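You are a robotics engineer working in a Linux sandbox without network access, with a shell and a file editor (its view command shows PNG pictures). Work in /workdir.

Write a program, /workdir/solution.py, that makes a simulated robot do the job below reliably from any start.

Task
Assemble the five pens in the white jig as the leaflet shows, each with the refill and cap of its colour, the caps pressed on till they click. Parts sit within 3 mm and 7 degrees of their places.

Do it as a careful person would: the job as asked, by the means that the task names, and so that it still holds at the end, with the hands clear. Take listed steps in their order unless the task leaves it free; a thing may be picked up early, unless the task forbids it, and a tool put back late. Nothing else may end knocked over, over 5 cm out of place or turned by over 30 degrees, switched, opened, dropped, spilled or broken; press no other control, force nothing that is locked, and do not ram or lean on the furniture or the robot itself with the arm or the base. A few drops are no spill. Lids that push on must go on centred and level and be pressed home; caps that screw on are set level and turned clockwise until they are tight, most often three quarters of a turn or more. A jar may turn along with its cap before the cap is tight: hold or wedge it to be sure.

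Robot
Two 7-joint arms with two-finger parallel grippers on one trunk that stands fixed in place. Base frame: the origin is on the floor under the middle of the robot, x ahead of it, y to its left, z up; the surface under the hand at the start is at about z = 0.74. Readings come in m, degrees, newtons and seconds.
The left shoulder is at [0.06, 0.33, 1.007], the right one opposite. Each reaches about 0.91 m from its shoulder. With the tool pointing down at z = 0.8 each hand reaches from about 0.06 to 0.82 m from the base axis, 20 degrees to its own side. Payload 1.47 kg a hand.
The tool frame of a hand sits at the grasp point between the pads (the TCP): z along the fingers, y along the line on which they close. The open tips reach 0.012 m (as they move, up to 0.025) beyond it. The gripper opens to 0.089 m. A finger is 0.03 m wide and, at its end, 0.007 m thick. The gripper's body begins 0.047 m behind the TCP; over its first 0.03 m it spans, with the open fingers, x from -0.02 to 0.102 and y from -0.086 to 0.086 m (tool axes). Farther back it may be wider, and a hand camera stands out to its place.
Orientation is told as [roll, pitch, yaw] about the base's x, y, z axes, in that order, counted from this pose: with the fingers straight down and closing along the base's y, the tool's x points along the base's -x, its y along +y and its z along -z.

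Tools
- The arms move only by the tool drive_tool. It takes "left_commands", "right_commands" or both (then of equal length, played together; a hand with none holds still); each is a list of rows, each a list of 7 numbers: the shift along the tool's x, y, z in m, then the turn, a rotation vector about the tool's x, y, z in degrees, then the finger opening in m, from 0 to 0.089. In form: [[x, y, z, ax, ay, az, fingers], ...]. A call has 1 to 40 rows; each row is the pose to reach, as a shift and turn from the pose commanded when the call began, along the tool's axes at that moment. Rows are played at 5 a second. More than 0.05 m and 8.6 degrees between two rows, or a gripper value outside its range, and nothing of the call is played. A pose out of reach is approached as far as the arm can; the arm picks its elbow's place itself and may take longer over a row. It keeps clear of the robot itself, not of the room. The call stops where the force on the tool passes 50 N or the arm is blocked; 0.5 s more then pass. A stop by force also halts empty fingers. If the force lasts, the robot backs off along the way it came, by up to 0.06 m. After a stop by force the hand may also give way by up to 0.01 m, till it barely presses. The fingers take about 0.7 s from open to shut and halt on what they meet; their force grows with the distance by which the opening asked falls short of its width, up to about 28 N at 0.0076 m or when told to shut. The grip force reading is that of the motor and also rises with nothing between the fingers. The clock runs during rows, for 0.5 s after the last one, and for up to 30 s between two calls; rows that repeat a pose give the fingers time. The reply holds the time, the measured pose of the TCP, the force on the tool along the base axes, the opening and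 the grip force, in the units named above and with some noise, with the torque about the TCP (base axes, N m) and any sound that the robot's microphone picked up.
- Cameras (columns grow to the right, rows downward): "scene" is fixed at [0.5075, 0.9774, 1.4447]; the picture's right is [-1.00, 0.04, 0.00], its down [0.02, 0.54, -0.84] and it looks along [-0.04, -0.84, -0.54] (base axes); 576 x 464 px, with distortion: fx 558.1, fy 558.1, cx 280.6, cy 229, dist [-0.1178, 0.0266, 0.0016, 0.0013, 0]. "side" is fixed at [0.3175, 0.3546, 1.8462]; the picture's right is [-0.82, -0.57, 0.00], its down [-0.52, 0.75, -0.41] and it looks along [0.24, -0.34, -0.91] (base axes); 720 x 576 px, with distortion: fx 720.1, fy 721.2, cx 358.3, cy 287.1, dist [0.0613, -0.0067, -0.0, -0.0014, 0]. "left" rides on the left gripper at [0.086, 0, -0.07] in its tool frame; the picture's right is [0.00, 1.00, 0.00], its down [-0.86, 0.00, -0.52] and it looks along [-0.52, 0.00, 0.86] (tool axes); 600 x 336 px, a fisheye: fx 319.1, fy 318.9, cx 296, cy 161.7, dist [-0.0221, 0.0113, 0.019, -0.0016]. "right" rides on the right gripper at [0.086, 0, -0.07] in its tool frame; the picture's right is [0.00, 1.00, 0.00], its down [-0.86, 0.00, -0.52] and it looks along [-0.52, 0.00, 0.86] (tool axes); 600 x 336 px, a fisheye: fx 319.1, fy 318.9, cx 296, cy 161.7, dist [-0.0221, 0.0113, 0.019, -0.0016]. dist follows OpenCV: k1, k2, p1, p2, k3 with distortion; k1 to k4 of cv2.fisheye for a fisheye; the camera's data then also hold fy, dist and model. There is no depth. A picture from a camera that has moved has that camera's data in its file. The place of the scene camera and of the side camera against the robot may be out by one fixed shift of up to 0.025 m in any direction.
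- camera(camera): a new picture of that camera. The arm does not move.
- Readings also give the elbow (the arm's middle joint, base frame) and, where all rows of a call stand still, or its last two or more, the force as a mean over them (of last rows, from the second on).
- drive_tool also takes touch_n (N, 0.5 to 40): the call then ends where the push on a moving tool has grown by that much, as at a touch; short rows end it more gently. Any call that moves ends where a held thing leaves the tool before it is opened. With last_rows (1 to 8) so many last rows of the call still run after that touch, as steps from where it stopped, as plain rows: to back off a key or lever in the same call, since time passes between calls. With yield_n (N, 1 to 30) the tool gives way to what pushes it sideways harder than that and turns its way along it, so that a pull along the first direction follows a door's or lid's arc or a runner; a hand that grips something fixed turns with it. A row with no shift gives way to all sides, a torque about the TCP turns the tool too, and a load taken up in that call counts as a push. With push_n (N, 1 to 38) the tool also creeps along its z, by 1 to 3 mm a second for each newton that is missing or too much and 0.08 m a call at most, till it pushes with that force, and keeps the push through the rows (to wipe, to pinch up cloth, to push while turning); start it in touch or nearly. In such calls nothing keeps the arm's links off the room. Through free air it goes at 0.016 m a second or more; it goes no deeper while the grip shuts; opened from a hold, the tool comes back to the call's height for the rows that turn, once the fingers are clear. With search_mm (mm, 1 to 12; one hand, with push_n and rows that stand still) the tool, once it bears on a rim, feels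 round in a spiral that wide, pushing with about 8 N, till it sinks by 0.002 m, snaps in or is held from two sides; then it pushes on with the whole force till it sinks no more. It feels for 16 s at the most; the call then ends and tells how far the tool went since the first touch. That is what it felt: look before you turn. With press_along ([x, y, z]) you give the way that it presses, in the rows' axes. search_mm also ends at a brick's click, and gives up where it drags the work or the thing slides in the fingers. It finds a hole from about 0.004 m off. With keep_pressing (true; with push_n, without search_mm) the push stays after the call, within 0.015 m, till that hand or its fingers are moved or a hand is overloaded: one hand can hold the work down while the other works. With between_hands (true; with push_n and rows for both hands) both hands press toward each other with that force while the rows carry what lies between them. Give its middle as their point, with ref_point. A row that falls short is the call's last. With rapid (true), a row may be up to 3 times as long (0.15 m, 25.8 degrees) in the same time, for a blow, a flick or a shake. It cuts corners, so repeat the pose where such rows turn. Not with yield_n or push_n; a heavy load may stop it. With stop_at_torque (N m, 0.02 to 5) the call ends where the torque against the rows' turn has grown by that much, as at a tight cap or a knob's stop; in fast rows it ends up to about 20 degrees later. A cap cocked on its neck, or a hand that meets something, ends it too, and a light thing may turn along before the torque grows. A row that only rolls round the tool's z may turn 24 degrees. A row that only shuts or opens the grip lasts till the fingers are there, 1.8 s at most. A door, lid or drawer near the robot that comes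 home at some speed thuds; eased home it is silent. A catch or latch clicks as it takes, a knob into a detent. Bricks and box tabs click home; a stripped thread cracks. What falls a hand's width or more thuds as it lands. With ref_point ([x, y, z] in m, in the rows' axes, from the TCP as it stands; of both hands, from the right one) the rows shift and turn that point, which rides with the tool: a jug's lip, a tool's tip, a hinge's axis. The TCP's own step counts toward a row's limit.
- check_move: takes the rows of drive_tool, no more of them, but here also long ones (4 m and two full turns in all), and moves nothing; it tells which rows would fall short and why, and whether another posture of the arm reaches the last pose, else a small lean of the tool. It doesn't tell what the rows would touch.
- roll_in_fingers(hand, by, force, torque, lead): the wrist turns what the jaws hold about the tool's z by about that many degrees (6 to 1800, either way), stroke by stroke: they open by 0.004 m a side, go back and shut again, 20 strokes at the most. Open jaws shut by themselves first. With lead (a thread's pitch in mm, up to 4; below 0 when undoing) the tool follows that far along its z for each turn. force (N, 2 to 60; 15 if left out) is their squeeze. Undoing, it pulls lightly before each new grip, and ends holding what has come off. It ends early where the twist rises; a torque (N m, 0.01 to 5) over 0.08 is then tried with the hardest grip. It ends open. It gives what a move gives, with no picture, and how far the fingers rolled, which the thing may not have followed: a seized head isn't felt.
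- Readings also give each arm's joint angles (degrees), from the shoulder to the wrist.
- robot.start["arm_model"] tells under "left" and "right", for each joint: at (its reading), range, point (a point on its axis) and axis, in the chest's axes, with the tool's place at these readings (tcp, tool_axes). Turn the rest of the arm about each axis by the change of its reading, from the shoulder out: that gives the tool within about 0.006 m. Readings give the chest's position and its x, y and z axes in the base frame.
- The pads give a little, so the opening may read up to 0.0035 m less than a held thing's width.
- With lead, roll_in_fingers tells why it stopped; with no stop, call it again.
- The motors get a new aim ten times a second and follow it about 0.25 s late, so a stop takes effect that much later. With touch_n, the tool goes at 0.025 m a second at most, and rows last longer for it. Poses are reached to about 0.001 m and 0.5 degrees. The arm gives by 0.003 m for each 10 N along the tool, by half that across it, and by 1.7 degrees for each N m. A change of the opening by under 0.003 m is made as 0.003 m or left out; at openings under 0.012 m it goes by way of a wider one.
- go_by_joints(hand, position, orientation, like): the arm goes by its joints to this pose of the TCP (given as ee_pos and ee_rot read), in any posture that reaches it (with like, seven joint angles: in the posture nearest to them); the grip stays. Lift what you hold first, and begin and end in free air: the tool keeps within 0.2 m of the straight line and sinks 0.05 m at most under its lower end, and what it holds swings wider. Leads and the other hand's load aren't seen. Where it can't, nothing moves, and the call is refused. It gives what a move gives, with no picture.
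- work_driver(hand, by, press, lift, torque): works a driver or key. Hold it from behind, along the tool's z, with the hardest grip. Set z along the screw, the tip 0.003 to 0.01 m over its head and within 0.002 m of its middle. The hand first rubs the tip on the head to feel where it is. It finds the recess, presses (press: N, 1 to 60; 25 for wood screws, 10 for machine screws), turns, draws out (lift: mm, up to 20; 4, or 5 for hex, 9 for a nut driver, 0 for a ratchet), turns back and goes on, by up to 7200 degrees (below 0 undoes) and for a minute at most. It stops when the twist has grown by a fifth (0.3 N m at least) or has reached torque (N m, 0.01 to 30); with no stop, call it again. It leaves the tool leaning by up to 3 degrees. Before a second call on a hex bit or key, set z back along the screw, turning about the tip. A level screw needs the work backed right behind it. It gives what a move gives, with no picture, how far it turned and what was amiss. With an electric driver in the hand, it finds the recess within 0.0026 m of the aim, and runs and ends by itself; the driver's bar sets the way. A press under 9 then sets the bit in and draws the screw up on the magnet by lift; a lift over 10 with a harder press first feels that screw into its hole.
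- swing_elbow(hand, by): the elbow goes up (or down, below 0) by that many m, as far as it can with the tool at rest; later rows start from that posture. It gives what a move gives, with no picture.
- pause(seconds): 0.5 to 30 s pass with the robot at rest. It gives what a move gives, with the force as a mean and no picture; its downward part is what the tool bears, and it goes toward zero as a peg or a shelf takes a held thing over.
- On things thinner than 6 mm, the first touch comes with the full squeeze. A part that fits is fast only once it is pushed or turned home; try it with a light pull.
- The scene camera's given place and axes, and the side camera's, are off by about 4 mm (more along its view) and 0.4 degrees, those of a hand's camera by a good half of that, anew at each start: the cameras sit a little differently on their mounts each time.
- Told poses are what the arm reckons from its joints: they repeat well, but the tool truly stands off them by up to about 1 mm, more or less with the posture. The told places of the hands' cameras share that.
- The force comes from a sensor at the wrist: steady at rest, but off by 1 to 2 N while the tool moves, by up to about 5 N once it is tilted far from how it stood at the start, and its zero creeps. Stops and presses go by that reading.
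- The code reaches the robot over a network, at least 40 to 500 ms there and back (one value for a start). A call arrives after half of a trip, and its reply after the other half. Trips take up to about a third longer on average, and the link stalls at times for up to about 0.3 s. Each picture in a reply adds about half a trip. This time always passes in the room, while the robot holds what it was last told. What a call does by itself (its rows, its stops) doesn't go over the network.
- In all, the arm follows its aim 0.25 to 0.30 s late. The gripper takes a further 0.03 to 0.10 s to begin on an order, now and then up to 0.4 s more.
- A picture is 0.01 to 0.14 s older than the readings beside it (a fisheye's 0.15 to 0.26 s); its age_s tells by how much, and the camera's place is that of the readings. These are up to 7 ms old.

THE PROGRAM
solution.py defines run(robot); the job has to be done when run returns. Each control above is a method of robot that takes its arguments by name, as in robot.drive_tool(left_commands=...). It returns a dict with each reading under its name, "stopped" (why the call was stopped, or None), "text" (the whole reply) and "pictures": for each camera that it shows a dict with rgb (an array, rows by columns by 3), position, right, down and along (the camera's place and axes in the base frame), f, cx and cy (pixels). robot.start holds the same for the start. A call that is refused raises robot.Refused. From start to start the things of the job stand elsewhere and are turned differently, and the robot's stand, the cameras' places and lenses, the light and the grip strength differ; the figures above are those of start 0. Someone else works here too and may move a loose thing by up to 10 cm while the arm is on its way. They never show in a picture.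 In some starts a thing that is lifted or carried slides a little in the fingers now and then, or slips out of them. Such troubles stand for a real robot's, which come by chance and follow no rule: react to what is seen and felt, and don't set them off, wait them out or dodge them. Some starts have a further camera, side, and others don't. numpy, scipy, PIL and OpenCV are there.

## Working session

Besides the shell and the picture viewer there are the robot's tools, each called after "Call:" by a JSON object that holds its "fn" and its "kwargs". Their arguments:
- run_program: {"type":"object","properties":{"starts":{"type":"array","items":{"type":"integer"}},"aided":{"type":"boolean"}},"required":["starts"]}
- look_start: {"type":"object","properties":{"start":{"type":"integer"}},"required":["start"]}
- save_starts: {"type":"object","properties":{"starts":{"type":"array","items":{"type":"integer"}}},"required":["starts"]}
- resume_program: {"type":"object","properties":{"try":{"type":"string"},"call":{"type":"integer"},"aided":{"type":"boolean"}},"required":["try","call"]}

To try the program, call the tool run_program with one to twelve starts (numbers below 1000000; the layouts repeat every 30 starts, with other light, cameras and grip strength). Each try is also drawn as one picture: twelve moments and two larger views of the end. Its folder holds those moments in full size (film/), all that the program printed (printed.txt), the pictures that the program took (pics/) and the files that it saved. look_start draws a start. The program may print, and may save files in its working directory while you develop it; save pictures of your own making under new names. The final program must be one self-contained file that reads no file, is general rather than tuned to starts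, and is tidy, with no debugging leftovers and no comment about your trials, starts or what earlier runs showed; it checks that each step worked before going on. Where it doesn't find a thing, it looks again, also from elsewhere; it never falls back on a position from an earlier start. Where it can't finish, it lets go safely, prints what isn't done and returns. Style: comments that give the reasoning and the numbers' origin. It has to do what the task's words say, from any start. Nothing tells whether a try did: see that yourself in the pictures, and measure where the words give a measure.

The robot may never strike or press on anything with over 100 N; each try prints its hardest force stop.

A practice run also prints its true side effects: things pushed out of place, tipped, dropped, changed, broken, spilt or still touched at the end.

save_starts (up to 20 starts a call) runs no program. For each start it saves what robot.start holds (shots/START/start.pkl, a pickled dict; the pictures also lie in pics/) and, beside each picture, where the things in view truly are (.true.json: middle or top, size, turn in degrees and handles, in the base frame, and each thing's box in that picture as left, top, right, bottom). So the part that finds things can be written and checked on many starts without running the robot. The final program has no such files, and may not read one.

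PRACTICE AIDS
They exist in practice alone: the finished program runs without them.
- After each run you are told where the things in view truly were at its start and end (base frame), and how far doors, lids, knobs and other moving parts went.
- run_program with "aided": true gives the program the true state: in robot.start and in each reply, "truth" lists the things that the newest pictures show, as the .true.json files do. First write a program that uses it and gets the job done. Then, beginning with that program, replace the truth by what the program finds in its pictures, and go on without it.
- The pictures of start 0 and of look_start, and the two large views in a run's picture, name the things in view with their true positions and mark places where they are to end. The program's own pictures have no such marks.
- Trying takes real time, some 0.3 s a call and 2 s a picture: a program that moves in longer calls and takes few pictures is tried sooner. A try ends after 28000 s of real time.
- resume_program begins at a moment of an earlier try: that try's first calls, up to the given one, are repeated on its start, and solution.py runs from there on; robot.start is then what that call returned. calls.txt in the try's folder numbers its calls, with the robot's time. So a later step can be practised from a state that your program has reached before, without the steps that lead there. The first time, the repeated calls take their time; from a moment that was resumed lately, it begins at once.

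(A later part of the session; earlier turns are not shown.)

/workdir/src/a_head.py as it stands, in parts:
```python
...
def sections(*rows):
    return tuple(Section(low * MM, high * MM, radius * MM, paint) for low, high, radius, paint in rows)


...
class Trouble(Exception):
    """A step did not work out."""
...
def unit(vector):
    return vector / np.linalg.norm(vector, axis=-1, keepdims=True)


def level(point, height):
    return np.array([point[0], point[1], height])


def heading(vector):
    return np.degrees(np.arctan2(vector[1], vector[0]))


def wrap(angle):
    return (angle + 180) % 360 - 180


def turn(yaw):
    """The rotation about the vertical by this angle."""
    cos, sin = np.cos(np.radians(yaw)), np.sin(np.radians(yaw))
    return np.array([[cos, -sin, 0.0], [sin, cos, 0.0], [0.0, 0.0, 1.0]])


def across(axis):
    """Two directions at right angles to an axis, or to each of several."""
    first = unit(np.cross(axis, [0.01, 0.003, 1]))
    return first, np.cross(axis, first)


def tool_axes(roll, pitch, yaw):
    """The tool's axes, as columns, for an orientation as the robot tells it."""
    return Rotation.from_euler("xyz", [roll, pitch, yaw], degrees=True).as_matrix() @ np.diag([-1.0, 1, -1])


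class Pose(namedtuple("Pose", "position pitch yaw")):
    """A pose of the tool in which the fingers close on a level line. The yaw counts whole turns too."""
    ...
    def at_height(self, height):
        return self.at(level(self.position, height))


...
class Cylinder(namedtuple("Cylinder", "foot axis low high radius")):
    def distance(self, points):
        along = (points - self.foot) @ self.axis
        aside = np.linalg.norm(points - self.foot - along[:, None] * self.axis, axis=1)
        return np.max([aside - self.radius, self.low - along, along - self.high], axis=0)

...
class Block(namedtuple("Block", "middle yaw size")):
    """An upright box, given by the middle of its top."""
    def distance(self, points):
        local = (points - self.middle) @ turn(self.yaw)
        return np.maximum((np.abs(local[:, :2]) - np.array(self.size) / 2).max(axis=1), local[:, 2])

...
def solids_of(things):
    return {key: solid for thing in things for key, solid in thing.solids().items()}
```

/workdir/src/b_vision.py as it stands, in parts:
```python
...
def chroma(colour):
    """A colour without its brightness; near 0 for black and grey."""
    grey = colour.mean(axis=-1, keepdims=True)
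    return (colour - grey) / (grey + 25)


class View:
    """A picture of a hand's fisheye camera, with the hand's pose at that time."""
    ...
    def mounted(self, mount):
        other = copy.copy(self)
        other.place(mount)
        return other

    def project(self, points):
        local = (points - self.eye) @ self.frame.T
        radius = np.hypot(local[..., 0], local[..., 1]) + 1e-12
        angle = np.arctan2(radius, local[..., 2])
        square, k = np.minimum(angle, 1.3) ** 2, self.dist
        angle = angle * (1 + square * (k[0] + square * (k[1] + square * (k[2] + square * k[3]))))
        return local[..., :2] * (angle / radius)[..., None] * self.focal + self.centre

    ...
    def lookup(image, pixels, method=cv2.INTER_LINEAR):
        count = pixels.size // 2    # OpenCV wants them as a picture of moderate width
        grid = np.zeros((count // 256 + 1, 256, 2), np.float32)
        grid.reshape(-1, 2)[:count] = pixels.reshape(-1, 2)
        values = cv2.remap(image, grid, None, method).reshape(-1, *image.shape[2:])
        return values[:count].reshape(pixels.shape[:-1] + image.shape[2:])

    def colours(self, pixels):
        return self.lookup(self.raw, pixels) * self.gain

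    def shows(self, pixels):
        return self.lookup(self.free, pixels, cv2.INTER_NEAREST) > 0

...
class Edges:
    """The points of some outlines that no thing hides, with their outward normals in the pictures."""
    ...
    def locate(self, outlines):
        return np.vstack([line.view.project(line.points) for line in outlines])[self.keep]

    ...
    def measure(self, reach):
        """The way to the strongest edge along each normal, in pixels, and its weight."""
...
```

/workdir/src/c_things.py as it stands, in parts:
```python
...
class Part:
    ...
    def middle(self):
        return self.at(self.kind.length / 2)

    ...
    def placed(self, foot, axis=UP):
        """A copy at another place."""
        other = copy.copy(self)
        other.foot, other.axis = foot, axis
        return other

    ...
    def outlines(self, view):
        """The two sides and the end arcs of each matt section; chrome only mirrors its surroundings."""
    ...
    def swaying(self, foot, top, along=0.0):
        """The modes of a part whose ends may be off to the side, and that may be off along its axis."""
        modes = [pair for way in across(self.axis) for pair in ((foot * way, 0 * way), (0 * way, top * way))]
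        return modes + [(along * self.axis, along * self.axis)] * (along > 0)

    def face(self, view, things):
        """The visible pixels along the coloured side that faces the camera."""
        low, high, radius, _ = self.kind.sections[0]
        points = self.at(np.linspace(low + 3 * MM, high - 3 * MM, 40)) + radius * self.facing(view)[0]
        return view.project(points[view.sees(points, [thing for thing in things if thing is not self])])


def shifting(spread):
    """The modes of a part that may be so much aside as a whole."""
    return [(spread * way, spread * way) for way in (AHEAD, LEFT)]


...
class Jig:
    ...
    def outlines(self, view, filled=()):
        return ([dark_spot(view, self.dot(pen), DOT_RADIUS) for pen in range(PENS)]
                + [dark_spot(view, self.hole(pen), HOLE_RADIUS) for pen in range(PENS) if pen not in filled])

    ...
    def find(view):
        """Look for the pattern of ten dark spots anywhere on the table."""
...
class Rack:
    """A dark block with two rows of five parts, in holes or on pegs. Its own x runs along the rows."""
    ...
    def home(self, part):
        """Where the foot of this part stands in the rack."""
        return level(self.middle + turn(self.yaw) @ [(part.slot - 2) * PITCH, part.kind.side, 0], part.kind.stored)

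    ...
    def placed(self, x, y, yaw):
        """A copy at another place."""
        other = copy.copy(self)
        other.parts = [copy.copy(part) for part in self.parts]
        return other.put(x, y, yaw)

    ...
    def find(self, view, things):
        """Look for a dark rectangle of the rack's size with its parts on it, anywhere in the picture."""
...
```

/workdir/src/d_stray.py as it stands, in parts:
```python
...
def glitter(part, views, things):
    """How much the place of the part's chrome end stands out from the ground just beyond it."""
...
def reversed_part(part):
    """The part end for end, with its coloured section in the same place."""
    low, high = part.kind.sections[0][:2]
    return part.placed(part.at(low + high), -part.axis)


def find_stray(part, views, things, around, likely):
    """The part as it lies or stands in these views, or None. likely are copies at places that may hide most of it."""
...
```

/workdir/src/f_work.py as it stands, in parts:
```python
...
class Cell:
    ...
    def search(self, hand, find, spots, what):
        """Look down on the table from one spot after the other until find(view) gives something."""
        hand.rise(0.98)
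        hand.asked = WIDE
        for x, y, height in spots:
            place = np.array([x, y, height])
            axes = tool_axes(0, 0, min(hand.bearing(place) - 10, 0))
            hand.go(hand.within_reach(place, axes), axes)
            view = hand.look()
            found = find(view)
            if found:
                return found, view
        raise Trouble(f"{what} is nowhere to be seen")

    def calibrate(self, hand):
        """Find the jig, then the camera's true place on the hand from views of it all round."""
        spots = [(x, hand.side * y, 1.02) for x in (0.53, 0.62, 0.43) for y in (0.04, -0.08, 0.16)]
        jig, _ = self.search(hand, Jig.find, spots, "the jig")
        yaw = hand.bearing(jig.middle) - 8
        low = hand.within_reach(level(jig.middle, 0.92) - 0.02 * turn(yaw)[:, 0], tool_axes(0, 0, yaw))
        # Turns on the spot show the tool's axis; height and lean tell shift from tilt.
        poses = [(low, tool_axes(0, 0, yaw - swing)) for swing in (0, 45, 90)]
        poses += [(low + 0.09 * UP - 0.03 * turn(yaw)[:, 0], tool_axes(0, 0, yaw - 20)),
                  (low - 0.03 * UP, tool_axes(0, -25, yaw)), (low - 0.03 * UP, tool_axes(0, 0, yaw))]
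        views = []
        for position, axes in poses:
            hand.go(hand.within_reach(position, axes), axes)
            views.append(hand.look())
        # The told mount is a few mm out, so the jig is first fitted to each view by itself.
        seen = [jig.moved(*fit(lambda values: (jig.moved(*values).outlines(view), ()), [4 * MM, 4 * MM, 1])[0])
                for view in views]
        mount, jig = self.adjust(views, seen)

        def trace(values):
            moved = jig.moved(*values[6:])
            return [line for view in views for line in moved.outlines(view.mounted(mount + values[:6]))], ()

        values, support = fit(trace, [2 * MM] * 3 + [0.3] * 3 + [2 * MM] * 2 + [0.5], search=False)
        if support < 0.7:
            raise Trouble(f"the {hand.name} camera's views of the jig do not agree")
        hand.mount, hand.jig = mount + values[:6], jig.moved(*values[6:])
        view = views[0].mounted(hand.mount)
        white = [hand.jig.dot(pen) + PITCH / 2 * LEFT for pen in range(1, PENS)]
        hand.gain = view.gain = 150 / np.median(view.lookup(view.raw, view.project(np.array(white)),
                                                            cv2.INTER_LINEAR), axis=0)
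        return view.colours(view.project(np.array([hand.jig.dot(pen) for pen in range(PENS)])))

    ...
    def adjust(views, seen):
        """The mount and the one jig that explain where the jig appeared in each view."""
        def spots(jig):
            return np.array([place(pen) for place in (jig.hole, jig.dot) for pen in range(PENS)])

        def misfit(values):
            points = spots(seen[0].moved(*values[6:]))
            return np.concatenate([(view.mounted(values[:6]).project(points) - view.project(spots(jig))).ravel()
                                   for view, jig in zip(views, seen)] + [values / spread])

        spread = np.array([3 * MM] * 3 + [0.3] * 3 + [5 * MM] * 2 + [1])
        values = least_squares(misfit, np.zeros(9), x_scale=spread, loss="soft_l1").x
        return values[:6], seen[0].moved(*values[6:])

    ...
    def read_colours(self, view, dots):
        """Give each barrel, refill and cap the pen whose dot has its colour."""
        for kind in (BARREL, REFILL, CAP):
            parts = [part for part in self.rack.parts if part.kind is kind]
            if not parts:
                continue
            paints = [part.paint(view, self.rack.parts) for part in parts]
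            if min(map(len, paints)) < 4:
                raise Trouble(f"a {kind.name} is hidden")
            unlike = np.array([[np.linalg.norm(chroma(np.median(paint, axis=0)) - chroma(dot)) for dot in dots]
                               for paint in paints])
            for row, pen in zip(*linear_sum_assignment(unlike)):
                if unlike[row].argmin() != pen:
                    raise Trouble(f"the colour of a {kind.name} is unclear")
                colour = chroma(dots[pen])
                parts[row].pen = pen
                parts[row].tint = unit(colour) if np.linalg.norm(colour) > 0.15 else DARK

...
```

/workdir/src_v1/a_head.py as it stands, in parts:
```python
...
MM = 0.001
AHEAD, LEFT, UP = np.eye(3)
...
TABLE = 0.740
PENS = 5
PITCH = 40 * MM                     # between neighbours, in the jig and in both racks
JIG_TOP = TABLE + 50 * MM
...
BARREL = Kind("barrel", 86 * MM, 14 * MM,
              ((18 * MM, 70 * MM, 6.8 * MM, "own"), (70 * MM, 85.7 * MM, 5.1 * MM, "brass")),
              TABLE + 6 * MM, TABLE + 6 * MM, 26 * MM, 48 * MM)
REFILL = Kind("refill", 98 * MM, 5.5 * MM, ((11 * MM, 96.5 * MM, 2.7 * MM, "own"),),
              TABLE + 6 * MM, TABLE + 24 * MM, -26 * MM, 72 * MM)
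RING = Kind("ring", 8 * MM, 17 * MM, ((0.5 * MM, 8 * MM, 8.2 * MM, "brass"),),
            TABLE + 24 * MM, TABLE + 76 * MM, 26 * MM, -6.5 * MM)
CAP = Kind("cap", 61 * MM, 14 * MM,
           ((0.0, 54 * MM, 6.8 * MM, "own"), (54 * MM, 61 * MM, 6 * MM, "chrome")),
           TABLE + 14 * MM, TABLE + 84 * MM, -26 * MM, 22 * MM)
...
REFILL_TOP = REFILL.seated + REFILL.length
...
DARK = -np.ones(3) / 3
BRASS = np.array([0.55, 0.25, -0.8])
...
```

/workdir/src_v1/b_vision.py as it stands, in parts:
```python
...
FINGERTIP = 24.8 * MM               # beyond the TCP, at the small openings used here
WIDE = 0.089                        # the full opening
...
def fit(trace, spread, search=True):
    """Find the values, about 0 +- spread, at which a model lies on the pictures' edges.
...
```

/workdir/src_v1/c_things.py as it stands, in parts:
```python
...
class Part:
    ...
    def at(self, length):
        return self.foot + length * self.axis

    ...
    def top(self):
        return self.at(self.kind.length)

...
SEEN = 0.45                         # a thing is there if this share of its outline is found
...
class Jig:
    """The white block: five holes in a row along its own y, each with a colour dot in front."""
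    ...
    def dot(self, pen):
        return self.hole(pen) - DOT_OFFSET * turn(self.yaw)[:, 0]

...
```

```bash
cd /workdir; cat > src/e_hand.py <<'E'
# ---------------------------------------------------------------- the hands
SHOULDER = np.array([0.06, 0.33, 1.007])            # the left one; the right one lies opposite
# From the arm model: the wrist's centre lies 0.247 m behind the TCP and 0.076 m
# toward the shoulder, and the stretched arm holds it 0.649 m from the shoulder.
WRIST_BACK, WRIST_ASIDE, REACH = 0.247, 0.076, 0.632
STEEP = 35                          # a tool that leans more than this brings the wrist near to straight
CLEAR = TABLE + 0.195               # with the TCP this high the fingertips pass 25 mm over a finished pen
OVERHEAD = TABLE + 0.24             # and here a part may swing in the fingers, too


def hand_points(opening):
    """Points on the parts of a hand that come near the work, in the tool frame."""
    half = opening / 2 / MM
    # Up the outside of a finger, in mm: (half width in x, y, z).
    finger = np.array([(15, half, 24.8), (15, half + 7, 24.8), (15, half + 7, 17), (9, half + 14, 17),
                       (9, half + 14, -14), (13, half + 16, -16), (13, half + 53, -39)])
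    rows = np.vstack([np.linspace(a, b, 5) for a, b in zip(finger, finger[1:])])
    fingers = [(share * x, side * y, z) for x, y, z in rows for share in np.linspace(-1, 1, 7) for side in (-1, 1)]
    body = np.mgrid[-30:31:12, -55:56:11, -47:-46].reshape(3, -1).T
    camera = np.mgrid[60:106:9, -21:22:7, -55:-54].reshape(3, -1).T
    wrist = [turn(yaw) @ [55, 0, z] for yaw in range(0, 360, 20) for z in range(-75, -250, -25)]
    return np.vstack([fingers, body, camera, wrist]) * MM


def between(start, stops, step):
    """Poses on straight lines through some stops, close enough to be rows of one call."""
    path = []
    for stop in stops:
        swing = np.hypot(stop.pitch - start.pitch, stop.yaw - start.yaw)
        count = int(max(np.linalg.norm(stop.position - start.position) / step, swing / 7.5)) + 1
        path += [Pose(*(a + share * (b - a) for a, b in zip(start, stop))) for share in np.arange(1, count + 1) / count]
        start = stop
    return path


class Link:
    """The calls to the robot, with its latest readings."""

    def __init__(self, robot):
        self.robot, self.reading = robot, robot.start
        self.clicks = 0

    def call(self, control, **arguments):
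        try:
            self.reading = getattr(self.robot, control)(**arguments)
        except self.robot.Refused as refusal:
            raise Trouble(f"{control} was refused: {refusal}") from refusal
        self.clicks += "snap" in str(self.reading.get("heard"))
        return self.reading["stopped"]

    def picture(self, camera):
        return self.robot.camera(camera=camera)["pictures"][camera]


class Hand:
    """One arm with its gripper and camera."""

    def __init__(self, link, name):
        self.link, self.name = link, name
        self.side = 1 if name == "left" else -1
        self.shoulder = SHOULDER * [1, self.side, 1]
        self.asked, self.yaw, self.parked = WIDE, 0.0, False
        self.held = None
        self.mount, self.gain = np.zeros(6), None
        self.offset = np.zeros(3)   # the two arms' reckonings differ by a millimetre or two

    # ---- readings

    def read(self, what):
        return self.link.reading[f"{self.name}_{what}"]

    @property
    def position(self):
        return self.read("ee_pos") + self.offset

    @property
    def axes(self):
        return tool_axes(*self.read("ee_rot"))

    @property
    def pose(self):
        roll, pitch, yaw = self.read("ee_rot")
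        return Pose(self.position, pitch, self.yaw + wrap(yaw - self.yaw))

    @property
    def opening(self):
        return self.read("opening")

    @property
    def load(self):
        """The force with which the work pushes the tool up."""
        return self.read("contact_force")[2]

    def look(self):
        view = View(self.link.picture(self.name), self)
        if self.gain is None:       # the grey table fills most of a first, wide view
            self.gain = view.gain = 110 / np.median(view.raw[view.free > 0], axis=0)
        return view

    # ---- what the arm can do

    def bearing(self, point):
        return heading(point - self.shoulder)

    def facing(self, point, twist, pitch=0):
        """A pose at this point, or as near as the arm reaches, with its yaw counted from the arm's bearing."""
        return self.within_reach(Pose(point, pitch, self.bearing(point) + twist))

    def stretch(self, pose):
        """How far the wrist's centre lies from the shoulder in this pose."""
        along = pose.axes[:, 2]
        way = pose.position - WRIST_BACK * along - self.shoulder
        return np.linalg.norm(way - WRIST_ASIDE * unit(way - (way @ along) * along))

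    def within_reach(self, pose):
        """The pose, drawn toward the shoulder as far as need be."""
        inward = unit(level(self.shoulder - pose.position, 0))
        while self.stretch(pose) > REACH + 10 * MM:
            pose = pose.at(pose.position + 2 * MM * inward)
        return pose

    def strain(self, pose, lift):
        """How awkward a pose is for the arm, which has to rise from it by so much."""
        beyond = self.stretch(pose.at(pose.position + lift * UP)) - REACH
        # The last joint is in its middle at a twist of -180 degrees. Past its ends the elbow has to swing.
        twist = pose.yaw - self.bearing(pose.position)
        wound = abs(twist + 180) - 172
        # Leaning far and straight outward, the tool would come in line with the forearm.
        in_line = abs(pose.pitch) > STEEP and abs(wrap(twist + 180 * (pose.pitch > 0))) < 20
        if beyond > 10 * MM or wound > 42 or in_line:
            return np.inf
        return max(beyond, 0) / MM * 5 + max(wound, 0) * 0.3 + abs(twist + 18) * 0.02

    # ---- moving

    def drive(self, rows, **guards):
        rows = [[float(value) for value in (*row, self.asked)] for row in rows]
        stopped = self.link.call("drive_tool", **{f"{self.name}_commands": rows}, **guards)
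        self.yaw, self.parked = self.pose.yaw, False
        if self.held and self.opening < self.held.kind.width / 2:
            part, self.held = self.held, None
            part.foot = self.position
            raise Trouble(f"{part} has slipped out of the fingers")
        return stopped

    def row(self, pose):
        """The row that leads from the present pose to this one."""
        return [*self.axes.T @ (pose.position - self.position),
                *Rotation.from_matrix(self.axes.T @ pose.axes).as_rotvec(degrees=True)]

    def follow(self, stops, step=40 * MM, **guards):
        """Go through these poses. Returns why it stopped, if it did."""
        path = between(self.pose, stops, step)
        # A row is a turn from the call's start, so one call has to stay under half a turn.
        batch = 22 if np.ptp([pose.yaw for pose in path]) > 150 else 35
        for start in range(0, len(path), batch):
            leg = between(self.pose, path[start:start + batch], step)
            leg += [leg[-1]] * 2    # the arm follows late, and the pictures later still
            stopped = self.drive([self.row(pose) for pose in leg], **guards)
            if stopped:
                return stopped
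        return None

    def go(self, goal, via=(), step=40 * MM, precise=False):
        """Move through free air, and check the arrival."""
        stopped = self.follow([*via, goal], step)
        for _ in range(2):
            row = self.row(goal)
            miss, slant = np.linalg.norm(row[:3]), np.linalg.norm(row[3:])
            if stopped or (miss < (0.3 * MM if precise else 2 * MM) and slant < (0.4 if precise else 1.5)):
                break
            stopped = self.follow([goal], step)
        row = self.row(goal)
        if stopped or np.linalg.norm(row[:3]) > 5 * MM or np.linalg.norm(row[3:]) > 4:
            raise Trouble(f"the {self.name} hand did not reach {goal.position.round(3)}: {stopped}")

    def rise(self, height, step=20 * MM):
        """Straight up as far as the arm reaches, if the TCP is lower."""
        if self.position[2] < height - 2 * MM:
            path = between(self.pose, [self.pose.at_height(height)], step - 3 * MM)
            self.follow([self.within_reach(pose) for pose in path], 45 * MM)

    def travel(self, goal, height=CLEAR, via=(), opening=None):
        """Up to this height, across by way of some poses, and down to the goal."""
        steep = max(abs(self.pose.pitch), abs(goal.pitch)) > STEEP
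        height = max(height, OVERHEAD * steep)
        self.rise(height)
        self.asked = opening if opening is not None else self.asked
        high = [pose.at_height(max(height, pose.position[2])) for pose in (self.pose, *via, goal)]
        if steep:                   # turning upright keeps the wrist bent the same way all along
            high = [pose._replace(pitch=0) for pose in high] + high[-1:]
        self.go(goal, [self.within_reach(pose) for pose in high[1 - steep:]], 30 * MM if self.held else 40 * MM)

    def grip(self, opening):
        self.held, self.asked = None, opening
        self.drive([[0] * 6])

    def park(self):
        """Out of the other hand's way, with the elbow up and the last joint wound the way the plans expect."""
        if self.parked:
            return
        self.rise(1.0)
        place = np.array([0.36, self.side * 0.40, 1.06])
        bearing = float(self.bearing(place))
        self.link.call("go_by_joints", hand=self.name, position=place.tolist(), orientation=[0, 0, bearing - 25],
                       like=[-self.side * bearing, -20, 0, 125, 0, 80, self.side * 155])
        self.yaw, self.parked = bearing - 25, True


E
cat > src/f_cell.py <<'E'
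# ---------------------------------------------------------------- finding things
class Cell:
    """The work place and what is known of it."""

    def __init__(self, robot):
        self.link = Link(robot)
        self.left, self.right = self.hands = Hand(self.link, "left"), Hand(self.link, "right")
        self.racks = {self.right: Rack((RING, CAP), TABLE + 14 * MM),
                      self.left: Rack((BARREL, REFILL), TABLE + 36 * MM)}
        self.parts = [part for rack in self.racks.values() for part in rack.parts]
        self.jig = None

    def things(self, without=None):
        """All whose place is known, but for one rack and what stands in it."""
        racks = [rack for rack in self.racks.values() if rack.found and rack is not without]
        return [self.jig, *racks, *(part for rack in racks for part in rack.stored),
                *(part for part in self.parts if part.state in (LOOSE, SET))]

    def in_pen(self, kind, pen):
        return next((part for part in self.parts if (part.state, part.kind, part.pen) == (SET, kind, pen)), None)

    def seat(self, part):
        return level(self.jig.hole(part.pen), part.kind.seated)

    def use(self, hand):
        """Only one hand is over the work at a time."""
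        for other in self.hands:
            if other is not hand:
                other.park()
        return hand

    def nearest(self, point):
        """The hand at work, unless the other one is much nearer."""
        return self.use(min(self.hands, key=lambda hand: np.linalg.norm(point - hand.shoulder) + 0.05 * hand.parked))

    # ---- at the start

    def search(self, hand, find, places, what):
        """Look down on the table from one place after the other until find(view) gives something."""
        for place in places:
            pose = self.use(hand).facing(np.array(place), -10)
            hand.travel(pose._replace(yaw=min(pose.yaw, 0)), OVERHEAD, opening=WIDE)
            found = find(hand.look())
            if found:
                return found
        raise Trouble(f"{what} is nowhere to be seen")

    def calibrate(self, hand, twist):
        """Find the jig, then the camera's true place on the hand from views of it all round.

        Returns the colours of the dots.
        """
        places = [(x, hand.side * y, 1.02) for x in (0.53, 0.62, 0.43) for y in (0.04, -0.08, 0.16)]
        jig = self.search(hand, Jig.find, places, "the jig")
        inward = unit(level(hand.shoulder - jig.middle, 0))
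        low = hand.facing(level(jig.middle, 0.92) + 0.02 * inward, twist).position
        # Turns on the spot show the tool's axis; height and lean tell shift from tilt.
        poses = [hand.facing(low, twist - swing) for swing in (0, 45, 90)]
        poses += [hand.facing(low + 0.09 * UP + 0.03 * inward, twist - 20),
                  hand.facing(low - 0.03 * UP, twist, -25), hand.facing(low - 0.03 * UP, twist)]
        views = []
        for pose in poses:
            hand.go(pose)
            views.append(hand.look())
        # The told mount is a few mm out, so the jig is first fitted to each view by itself.
        seen = [jig.moved(*fit(lambda values: (jig.moved(*values).outlines(view), ()), [4 * MM, 4 * MM, 1])[0])
                for view in views]
        mount, jig = self.adjust(views, seen)

        def trace(values):
            moved = jig.moved(*values[6:])
            return [line for view in views for line in moved.outlines(view.mounted(mount + values[:6]))], ()

        values, support = fit(trace, [2 * MM] * 3 + [0.3] * 3 + [2 * MM] * 2 + [0.5], search=False)
        if support < 0.7:
            raise Trouble(f"the {hand.name} camera's views of the jig do not agree")
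        hand.mount, jig = mount + values[:6], jig.moved(*values[6:])
        self.jig = self.jig or jig
        hand.offset = hand.offset + self.jig.middle - jig.middle
        view = views[0].mounted(hand.mount)
        white = np.array([jig.dot(pen) + PITCH / 2 * LEFT for pen in range(1, PENS)])
        hand.gain = view.gain = 150 / np.median(view.lookup(view.raw, view.project(white)), axis=0)
        return view.colours(view.project(jig.spots()[PENS:]))

    @staticmethod
    def adjust(views, seen):
        """The mount and the one jig that explain where the jig appeared in each view."""
        def misfit(values):
            points = seen[0].moved(*values[6:]).spots()
            return np.concatenate([(view.mounted(values[:6]).project(points) - view.project(jig.spots())).ravel()
                                   for view, jig in zip(views, seen)] + [values / spread])

        spread = np.array([3 * MM] * 3 + [0.3] * 3 + [5 * MM] * 2 + [1])
        values = least_squares(misfit, np.zeros(9), x_scale=spread, loss="soft_l1").x
        return values[:6], seen[0].moved(*values[6:])

    def find_rack(self, hand, twist=-10):
        """Search for this hand's rack, at its last known place first. Returns a close view of it."""
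        rack = self.racks[hand]
        things = self.things(without=rack)
        places = [(x, hand.side * y, 1.04) for y in (0.22, 0.34, 0.10) for x in (0.50, 0.62, 0.38)]
        if rack.found:
            places.insert(0, level(rack.middle - 0.06 * AHEAD, 1.04))
        self.search(hand, lambda view: rack.find(view, things), places, rack.name)
        # Seen from aside of the rows, the parts do not hide each other.
        yaw = min(rack.yaw - 35, hand.bearing(rack.middle)) + twist
        hand.go(hand.within_reach(Pose(level(rack.middle, 0.96) - 0.02 * turn(yaw)[:, 0], 0, yaw)))
        view = hand.look()
        if not (rack.follow([view], things) or rack.find(view, things)):
            raise Trouble(f"{rack.name} is lost again")
        return view

    def read_colours(self, rack, view, dots):
        """Give each barrel, refill and cap the pen whose dot has its colour."""
        for kind in rack.kinds:
            if kind is RING:
                continue
            parts = [part for part in rack.parts if part.kind is kind]
            paints = [view.colours(part.face(view, self.things())) for part in parts]
            unlike = np.array([np.linalg.norm(chroma(np.median(paint, axis=0)) - chroma(dots), axis=1)
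                               if len(paint) > 3 else np.ones(PENS) for paint in paints])
            pens = linear_sum_assignment(unlike)[1]
            # Four clear colours also settle the fifth.
            if np.sum(unlike[range(PENS), pens] < np.sort(unlike)[:, 1]) < PENS - 1:
                raise Trouble(f"the colours of the {kind.name}s are unclear")
            for part, pen in zip(parts, pens):
                colour = chroma(dots[pen])
                part.pen, part.tint = pen, unit(colour) if np.linalg.norm(colour) > 0.15 else DARK

    def survey(self, hand):
        """Calibrate a hand and get to know its rack; from other sides if that fails."""
        for twist in (-8, -25, -45):
            try:
                dots = self.calibrate(hand, twist)
                return self.read_colours(self.racks[hand], self.find_rack(hand, twist), dots)
            except Trouble as trouble:
                print(f"Looking again: {trouble}.")
        raise Trouble(f"the {hand.name} hand cannot make out the kit")

    # ---- during the work

    def orbit(self, place, height):
        """Views from four sides, taken by turning the hand on the spot."""
        hand, views = self.nearest(place), []
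        twists = [-10, -100, -190, -280]
        for twist in twists[::-1] if hand.yaw - hand.bearing(place) < -150 else twists:
            hand.travel(hand.facing(level(place, height), twist), height, opening=WIDE)
            views.append(hand.look())
        return views

    def seek(self, part):
        """Find a part whose place is in doubt: where it last was, then all round the jig."""
        others = [self.jig.at(x, y) for x in (-0.16, 0.02) for y in (0, 0.2, -0.2)]
        for place in [part.foot, *sorted(others, key=lambda other: np.linalg.norm(other - part.foot))]:
            views = self.orbit(place, OVERHEAD)
            for hand, rack in self.racks.items():
                near = np.linalg.norm((rack.middle - place)[:2]) < ROLL
                if near and not rack.follow(views, self.things(without=rack)):
                    self.find_rack(hand)
            likely = [part.placed(foot) for foot in (part.rack.home(part), self.seat(part))]
            found = find_stray(part, views, self.things(), place, likely)
            if found:
                at_home = found.upright and np.linalg.norm(found.top - likely[0].top) < 5 * MM
                part.foot, part.axis, part.state = found.foot, found.axis, STORED if at_home else LOOSE
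                return True
        return False

    def sight_pen(self, view, pen, held=()):
        """Measure the hole of a pen and what stands in it. Returns the hole's middle and whether all was seen."""
        things = [*self.things(), *held]
        filled = [other for other in range(PENS) if self.in_pen(BARREL, other)]
        values, support = fit(lambda values: (self.jig.moved(*values, 0).outlines(view, filled), things), [MM, MM])
        hole = self.jig.moved(*values * (support > SEEN), 0).hole(pen)
        barrel, refill, ring, cap = (self.in_pen(kind, pen) for kind in KINDS)
        supports = []
        if cap:                     # it hides the rest
            return hole, cap.locate([view], cap.swaying(MM, 2 * MM), things) > SEEN
        if barrel:                  # it rocks in its hole
            top, barrel.foot = barrel.top, level(hole, BARREL.seated)
            if ring:                # it hides most of the barrel, and rides on it with 1 mm of play
                supports.append(ring.locate([view], shifting(1.5 * MM), things))
                barrel.axis = unit(ring.foot - barrel.foot)
                barrel.locate([view], barrel.swaying(0.5 * MM, 0.7 * MM), things)
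            else:
                barrel.axis = unit(top - barrel.foot)
                supports.append(barrel.locate([view], barrel.swaying(0.7 * MM, 1.5 * MM), things))
        if refill:                  # it leans on the neck
            refill.foot, refill.axis = barrel.at(REFILL.seated - BARREL.seated), barrel.axis
            supports.append(refill.locate([view], refill.swaying(0.7 * MM, 3 * MM), things))
        return hole, min(supports, default=1) > SEEN


E
cat > src/g_plan.py <<'E'
# ---------------------------------------------------------------- how to take hold
GAP = 10 * MM                       # the fingers open this much wider than a part
HOVER = 25 * MM                     # a part is carried this far above what it has to pass
SLANT = 45                          # the most that the tool may lean before its camera or wrist comes too low


class Hold(namedtuple("Hold", "foot axis station")):
    """How a part lies in the fingers: its foot and axis in the tool frame, and where on it the pads are."""

    @property
    def lean(self):
        """How far the tool has to lean outward for the part to be upright."""
        return np.degrees(np.arctan2(-self.axis[0], -self.axis[2]))

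    def carrying(self, foot, yaw):
        """The tool's pose that holds the part upright with its foot at this place."""
        pose = Pose(foot, -self.lean, yaw)
        return pose.at(foot - pose.axes @ self.foot)

    def taking(self, part, yaw):
        """The tool's pose that gets this hold on the part where it is."""
        ahead, _, up = UP if part.upright else part.axis @ turn(yaw)
        pose = Pose(part.foot, wrap(np.degrees(np.arctan2(ahead, up)) - self.lean), yaw)
        return pose.at(part.at(self.station) - pose.axes @ (self.foot + self.station * self.axis))


def end_hold(kind, lean, tips):
    """From its top end: the part through the middle of the pads, which reach down to tips."""
    axis = tool_axes(0, -lean, 0).T @ UP
    station = (max(tips, 0) + min(kind.length, tips + 2 * PAD)) / 2
    # The corner of the pad on the camera's side is the hand's lowest point.
    depth = (station - tips + np.array([PAD, 0, FINGERTIP]) @ axis) / axis[2]
    return Hold(depth * UP - station * axis, axis, station)


def cross_hold(kind, lean, station):
    """From its side: the lowest corners of the pads just reach the table that the part lies on."""
    axis = tool_axes(0, -lean, 0).T @ UP
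    below = np.sign(lean) * np.cross(LEFT, axis)
    corner = np.array([PAD * np.sign(below[0].round(3)), 0, FINGERTIP])
    return Hold(corner - (kind.width / 2 + 0.5 * MM) * below - station * axis, axis, station)


def grips(part):
    """The ways to hold a part as (price, hold, gap). Prices weigh against strain and crowding."""
    kind = part.kind
    holds = [(0.4 * lean, end_hold(kind, lean, kind.tips)) for lean in range(0, STEEP, 4)]
    if part.state == STORED:
        return [(price, hold, GAP) for price, hold in holds]
    # On bare ground, or in a crowd, the fingertips cannot go so far down.
    shallow = max(kind.length - 12 * MM, MM)
    holds += [(5 + 0.4 * lean, end_hold(kind, lean, shallow)) for lean in range(0, STEEP, 4)]
    if not part.upright:
        holds.append((10, cross_hold(kind, SLANT, kind.station)))
        # With any other hold the part cannot be stood upright, and has to be laid down anew first.
        low, high = kind.sections[0][:2]
        stations = np.linspace(low, high, 7)[1:-1]
        for side, tilt, station in itertools.product((1, -1), range(-SLANT, SLANT + 1, 15), stations):
            price = 30 + 0.1 * abs(tilt) + 0.15 * abs(station - kind.length / 2) / MM
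            if side * (90 + tilt) != SLANT:
                holds.append((price, cross_hold(kind, side * (90 + tilt), station)))
    return sorted([(price + extra, hold, gap) for price, hold in holds for extra, gap in ((0, GAP), (6, GAP / 2))],
                  key=lambda grip: grip[0])


def easiest(hand, poses, lift, opening, solids):
    """The pose with the least strain for the arm and the most room for the hand, as (cost, pose)."""
    best = np.inf, None
    shape = hand_points(opening)
    for strain, pose in sorted(((hand.strain(pose, lift), pose) for pose in poses), key=lambda pair: pair[0]):
        if strain >= best[0]:
            break
        points = pose.position + shape @ pose.axes.T
        room = np.array([solid.distance(points).min() for solid in solids]) / MM
        # Fingertips may just touch what a part lies on. Otherwise 4 mm are needed to be safe, and 8 welcome.
        if room.min() > -1.5 and points[:, 2].min() > TABLE - 2 * MM and abs(pose.pitch) < SLANT + 5:
            cost = strain + np.sum(8 * np.maximum(4 - room, 0) + 0.5 * np.maximum(8 - room, 0))
            best = min(best, (cost, pose), key=lambda pair: pair[0])
    return best


Plan = namedtuple("Plan", "cost hand hold gap take put")     # take, put: yaws; put is None for laying down
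ALL_ROUND = np.arange(-420, 100, 5)
TURNS = np.array([-720, -360, 0])


class Planner(Cell):
    """Chooses hands, holds and yaws."""

    def obstacles(self, point, part=None):
        """The solids near a point, but for the parts that stand in line with it and the one to be gripped."""
        def spared(thing):
            return thing is part or (isinstance(thing, Part) and thing.upright
                                     and np.linalg.norm((thing.middle - point)[:2]) < 8 * MM)

        solids = solids_of(thing for thing in self.things() if not spared(thing)).values()
        return [self.jig.solids()["jig"]] + [solid for key, solid in solids_of(
            thing for thing in self.things() if not spared(thing)).items()
            if key != "jig" and solid.distance(level(point, TABLE)[None])[0] < 0.2]

    def skyline(self):
        """The height at which a part's foot is carried."""
        return HOVER + max([JIG_TOP] + [thing.top[2] for thing in self.things() if isinstance(thing, Part)])

    def yaws(self, part):
        """The choices of yaw as (price, yaws for taking, yaws for setting)."""
        if part.kind is CAP and part.state == STORED:
            # The clip points along the rack, and has to point away from the dot. Both yaws
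            # are thus off by the same angle; past 25 degrees the clip would meet a pad.
            return [(0.1 * abs(off), part.rack.yaw + off + TURNS, self.jig.yaw + off + TURNS)
                    for off in sorted(range(-25, 26, 5), key=abs)]
        return [(0, ALL_ROUND if part.upright else heading(part.axis) + np.arange(-540, 181, 180), ALL_ROUND)]

    def plan(self, part):
        """The best way to take the part from where it is, and to set it if that hold allows."""
        kind, seat, high = part.kind, self.seat(part), self.skyline()
        at_part, at_seat = self.obstacles(part.middle, part), self.obstacles(seat, part)
        if part.state == LOOSE:     # the leaflet stands at least 0.13 m behind the holes
            at_part.append(Block(self.jig.at(0.22, 0, OVERHEAD), self.jig.yaw, (0.2, 0.4)))
        freed = level(seat, min(kind.freed, kind.entry))
        random = np.random.default_rng(part.misses)
        best = Plan(np.inf, *[None] * 5)
        for (price, hold, gap), hand, (extra, takes, puts) in itertools.product(
                grips(part), self.hands, self.yaws(part)):
            # Each rack has its hand. After a miss, chance brings other holds into play.
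            own = self.racks[hand] is part.rack if part.state == STORED else not hand.parked
            cost = price + extra + (0 if own else 20 if part.state == STORED else 3) + 5 * part.misses * random.random()
            if cost >= best.cost:
                continue
            trouble, take = easiest(hand, [hold.taking(part, yaw) for yaw in takes], high - part.foot[2],
                                    kind.width + gap, at_part)
            cost, put = cost + trouble, None
            if cost < best.cost and -1 < hold.lean < SLANT + 1:
                trouble, put = easiest(hand, [hold.carrying(freed, yaw) for yaw in puts], high - freed[2],
                                       kind.width + GAP, at_seat)
                cost += trouble
            if cost < best.cost:
                best = Plan(cost, hand, hold, gap, take.yaw, put and put.yaw)
        if best.hand is None:
            raise Trouble(f"no hand can get at {part}")
        return best

    def over(self, hand, point):
        """The easiest pose with the middle between the fingertips at this point."""
        for lean in range(0, STEEP, 4):
            poses = [Pose(point, -lean, yaw) for yaw in ALL_ROUND]
            poses = [pose.at(point - FINGERTIP * pose.axes[:, 2]) for pose in poses]
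            cost, pose = easiest(hand, poses, HOVER, 0, self.obstacles(point))
            if cost < 10:
                return pose
        raise Trouble(f"the {hand.name} hand cannot get over {point.round(3)}")


E
cat > src/h_work.py <<'E'
# ---------------------------------------------------------------- the work
TRIES = 8                           # picks and searches for one part


class Assembly(Planner):
    """The steps of the job."""

    def __init__(self, robot):
        super().__init__(robot)
        self.hold = None            # of the part that a hand has at present
        self.clicked = set()        # the pens whose cap is on

    # ---- picking

    def sight(self, hand, part):
        """Measure a part that is about to be gripped; a stored one moves with its rack."""
        views = [hand.look()]
        if part.state == STORED:
            there = part.rack.follow(views, self.things(without=part.rack))
            modes = part.swaying(0.3 * MM, 1.5 * MM)
        else:
            there, modes = True, shifting(1.5 * MM) + [(0 * UP, MM * across(part.axis)[0])]
        if not there or part.locate(views, modes, self.things()) < SEEN:
            raise Trouble(f"{part} is not where it was")

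    def pick(self, part, plan):
        hand, kind = self.use(plan.hand), part.kind
        pose = plan.hold.taking(part, plan.take)
        lowest = (pose.position + hand_points(0)[:420] @ pose.axes.T)[:, 2].min()
        above = pose.position[2] + max(part.foot[2], part.top[2]) + (15 if part.upright else 30) * MM - lowest
        hand.travel(pose.at_height(above), opening=kind.width + plan.gap)
        self.sight(hand, part)
        pose, aim = plan.hold.taking(part, plan.take), part.at(plan.hold.station)
        hand.go(pose.at_height(above), precise=True)
        hand.follow([pose], 5 * MM, touch_n=4)
        if hand.position[2] > pose.position[2] + 2.5 * MM:
            raise Trouble(f"the fingers met something above {part}")
        # Things may have been moved meanwhile, so the fingers shut only on what is seen between them.
        if part.upright:
            self.sight(hand, part)
        if np.linalg.norm(part.at(plan.hold.station) - aim) > 3 * MM:
            raise Trouble(f"{part} has moved")
        hand.grip(0)
        # A cap's clip adds 3 mm where a pad meets it.
        if not -2 * MM < hand.opening - kind.width < (4.5 if kind is CAP else 2) * MM:
            hand.grip(kind.width + plan.gap)
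            raise Trouble(f"the fingers missed {part}")
        flat = [1, 0, 1]            # the pads centre it
        self.hold = Hold(flat * (hand.axes.T @ (part.foot - hand.position)), unit(flat * (hand.axes.T @ part.axis)),
                         plan.hold.station)
        hand.held, part.state = part, HELD

    def put_down(self, hand):
        """Lay what the hand holds on free table, as flat as may be, with its foot away from the robot."""
        part, hold = hand.held, self.hold
        solids = solids_of(self.things()).values()
        place = max((self.jig.at(x, y, TABLE) for x in (-0.16, -0.2) for y in (0, 0.04, -0.04, 0.08, -0.08)),
                    key=lambda place: min(0.1, *(solid.distance(place[None])[0] for solid in solids)))
        if part.kind in (RING, CAP) and abs(hold.lean) < STEEP:         # these can stand
            pitch, yaw = -hold.lean, 0
        else:
            lying = 90 if hold.lean > -SLANT / 2 else -90
            pitch, yaw = np.clip(lying - hold.lean, -SLANT, SLANT), self.jig.yaw + 90 + lying
        pose = Pose(place, pitch, hand.bearing(place) - 180 + wrap(yaw - hand.bearing(place) + 180))
        ends = (hold.foot + np.outer([0, part.kind.length], hold.axis)) @ pose.axes.T
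        bulge = part.kind.width / 2 * np.linalg.norm((pose.axes @ hold.axis)[:2])
        lowest = min(ends[:, 2].min() - bulge, (hand_points(0) @ pose.axes.T)[:, 2].min())
        pose = pose.at(level(place - ends.mean(axis=0), TABLE - lowest))
        hand.travel(pose.at(pose.position + HOVER * UP), OVERHEAD)
        hand.follow([pose.at(pose.position - MM * UP)], 3 * MM, touch_n=3)
        hand.grip(part.kind.width + GAP)
        part.foot, part.state = place, LOST

    # ---- setting

    def sight_held(self, hand, view, doubt):
        """Measure how the part lies in the fingers now.

        One camera cannot tell every motion from every other. But a part slides
        downward, by its weight, and a bump turns it about where it is gripped.
        """
        part, hold = hand.held, self.hold
        part.foot, part.axis = hand.position + hand.axes @ hold.foot, hand.axes @ hold.axis
        side, length = hand.axes[:, 1], part.kind.length
        ahead = np.cross(side, part.axis)
        swing = np.radians(4 if doubt else 1) * ahead
        aside = (0.8 if doubt else 0.4) * MM * side
        modes = [(6 * MM * UP, 6 * MM * UP), (-hold.station * swing, (length - hold.station) * swing),
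                 (0.5 * MM * ahead, 0.5 * MM * ahead), (aside, aside), (0.005 * length * side, 0 * UP)]
        if part.locate([view], modes, ()) < SEEN:
            raise Trouble(f"{part} is not seen in the fingers")
        self.hold = hold._replace(foot=hand.axes.T @ (part.foot - hand.position), axis=hand.axes.T @ part.axis)

    def way_in(self, part, hole):
        """The way of the part's foot, from above what it has to pass down to where it is let go."""
        kind = part.kind
        if kind is BARREL:
            return [level(hole, JIG_TOP + 10 * MM), level(hole, kind.freed)]
        neck = self.in_pen(BARREL, part.pen).top
        if kind is REFILL:
            return [neck + 10 * MM * UP, level(neck, kind.freed)]
        # Ring and cap first catch the leaning refill's top, then draw it to the barrel's axis.
        catch = level(0.8 * self.in_pen(REFILL, part.pen).top + 0.2 * neck, REFILL_TOP)
        return [catch + 10 * MM * UP, catch - 6 * MM * UP, neck + 8 * MM * UP, level(neck, kind.freed)]

    def lower(self, hand, yaw, stray):
        """Carry the held part to its pen and lower it into its place. Returns the hole's middle."""
        part = hand.held
        kind, hole = part.kind, self.jig.hole(part.pen)
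        # The way leads in front of the jig, not over the pens.
        start, end = ((point - self.jig.middle) @ turn(self.jig.yaw)[:, 1] for point in (hand.position, hole))
        via = [self.hold.carrying(self.jig.at(-0.08, y, self.skyline()), yaw)
               for y in (np.clip(start, -0.12, 0.12), end)]
        hover = self.hold.carrying(level(hole, kind.entry + HOVER), yaw)
        hand.travel(hover, via[0].position[2], via)
        for attempt in range(7):
            view = hand.look()
            self.sight_held(hand, view, stray or attempt > 0)
            hole, _ = self.sight_pen(view, part.pen, [part])
            # After two misses the aim itself is in doubt, so the tries go round it.
            aside = turn(100 * attempt)[:, 0] * (0.4 * attempt * MM if attempt > 1 else 0)
            poses = [self.hold.carrying(foot + aside, yaw) for foot in self.way_in(part, hole)]
            hand.go(poses[0], precise=True)
            hand.follow(poses[1:], 3 * MM, touch_n=4)
            if (hand.position + hand.axes @ self.hold.foot)[2] < kind.caught:
                return hole
            hand.rise(poses[0].position[2], 10 * MM)
            hand.go(self.hold.carrying(level(hole, kind.entry + HOVER), yaw))
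        raise Trouble(f"{part} does not go into its place")

    def press(self, hand, pose, limit):
        """Push down in steps of about 2 N till the click or this force; then take the load off.

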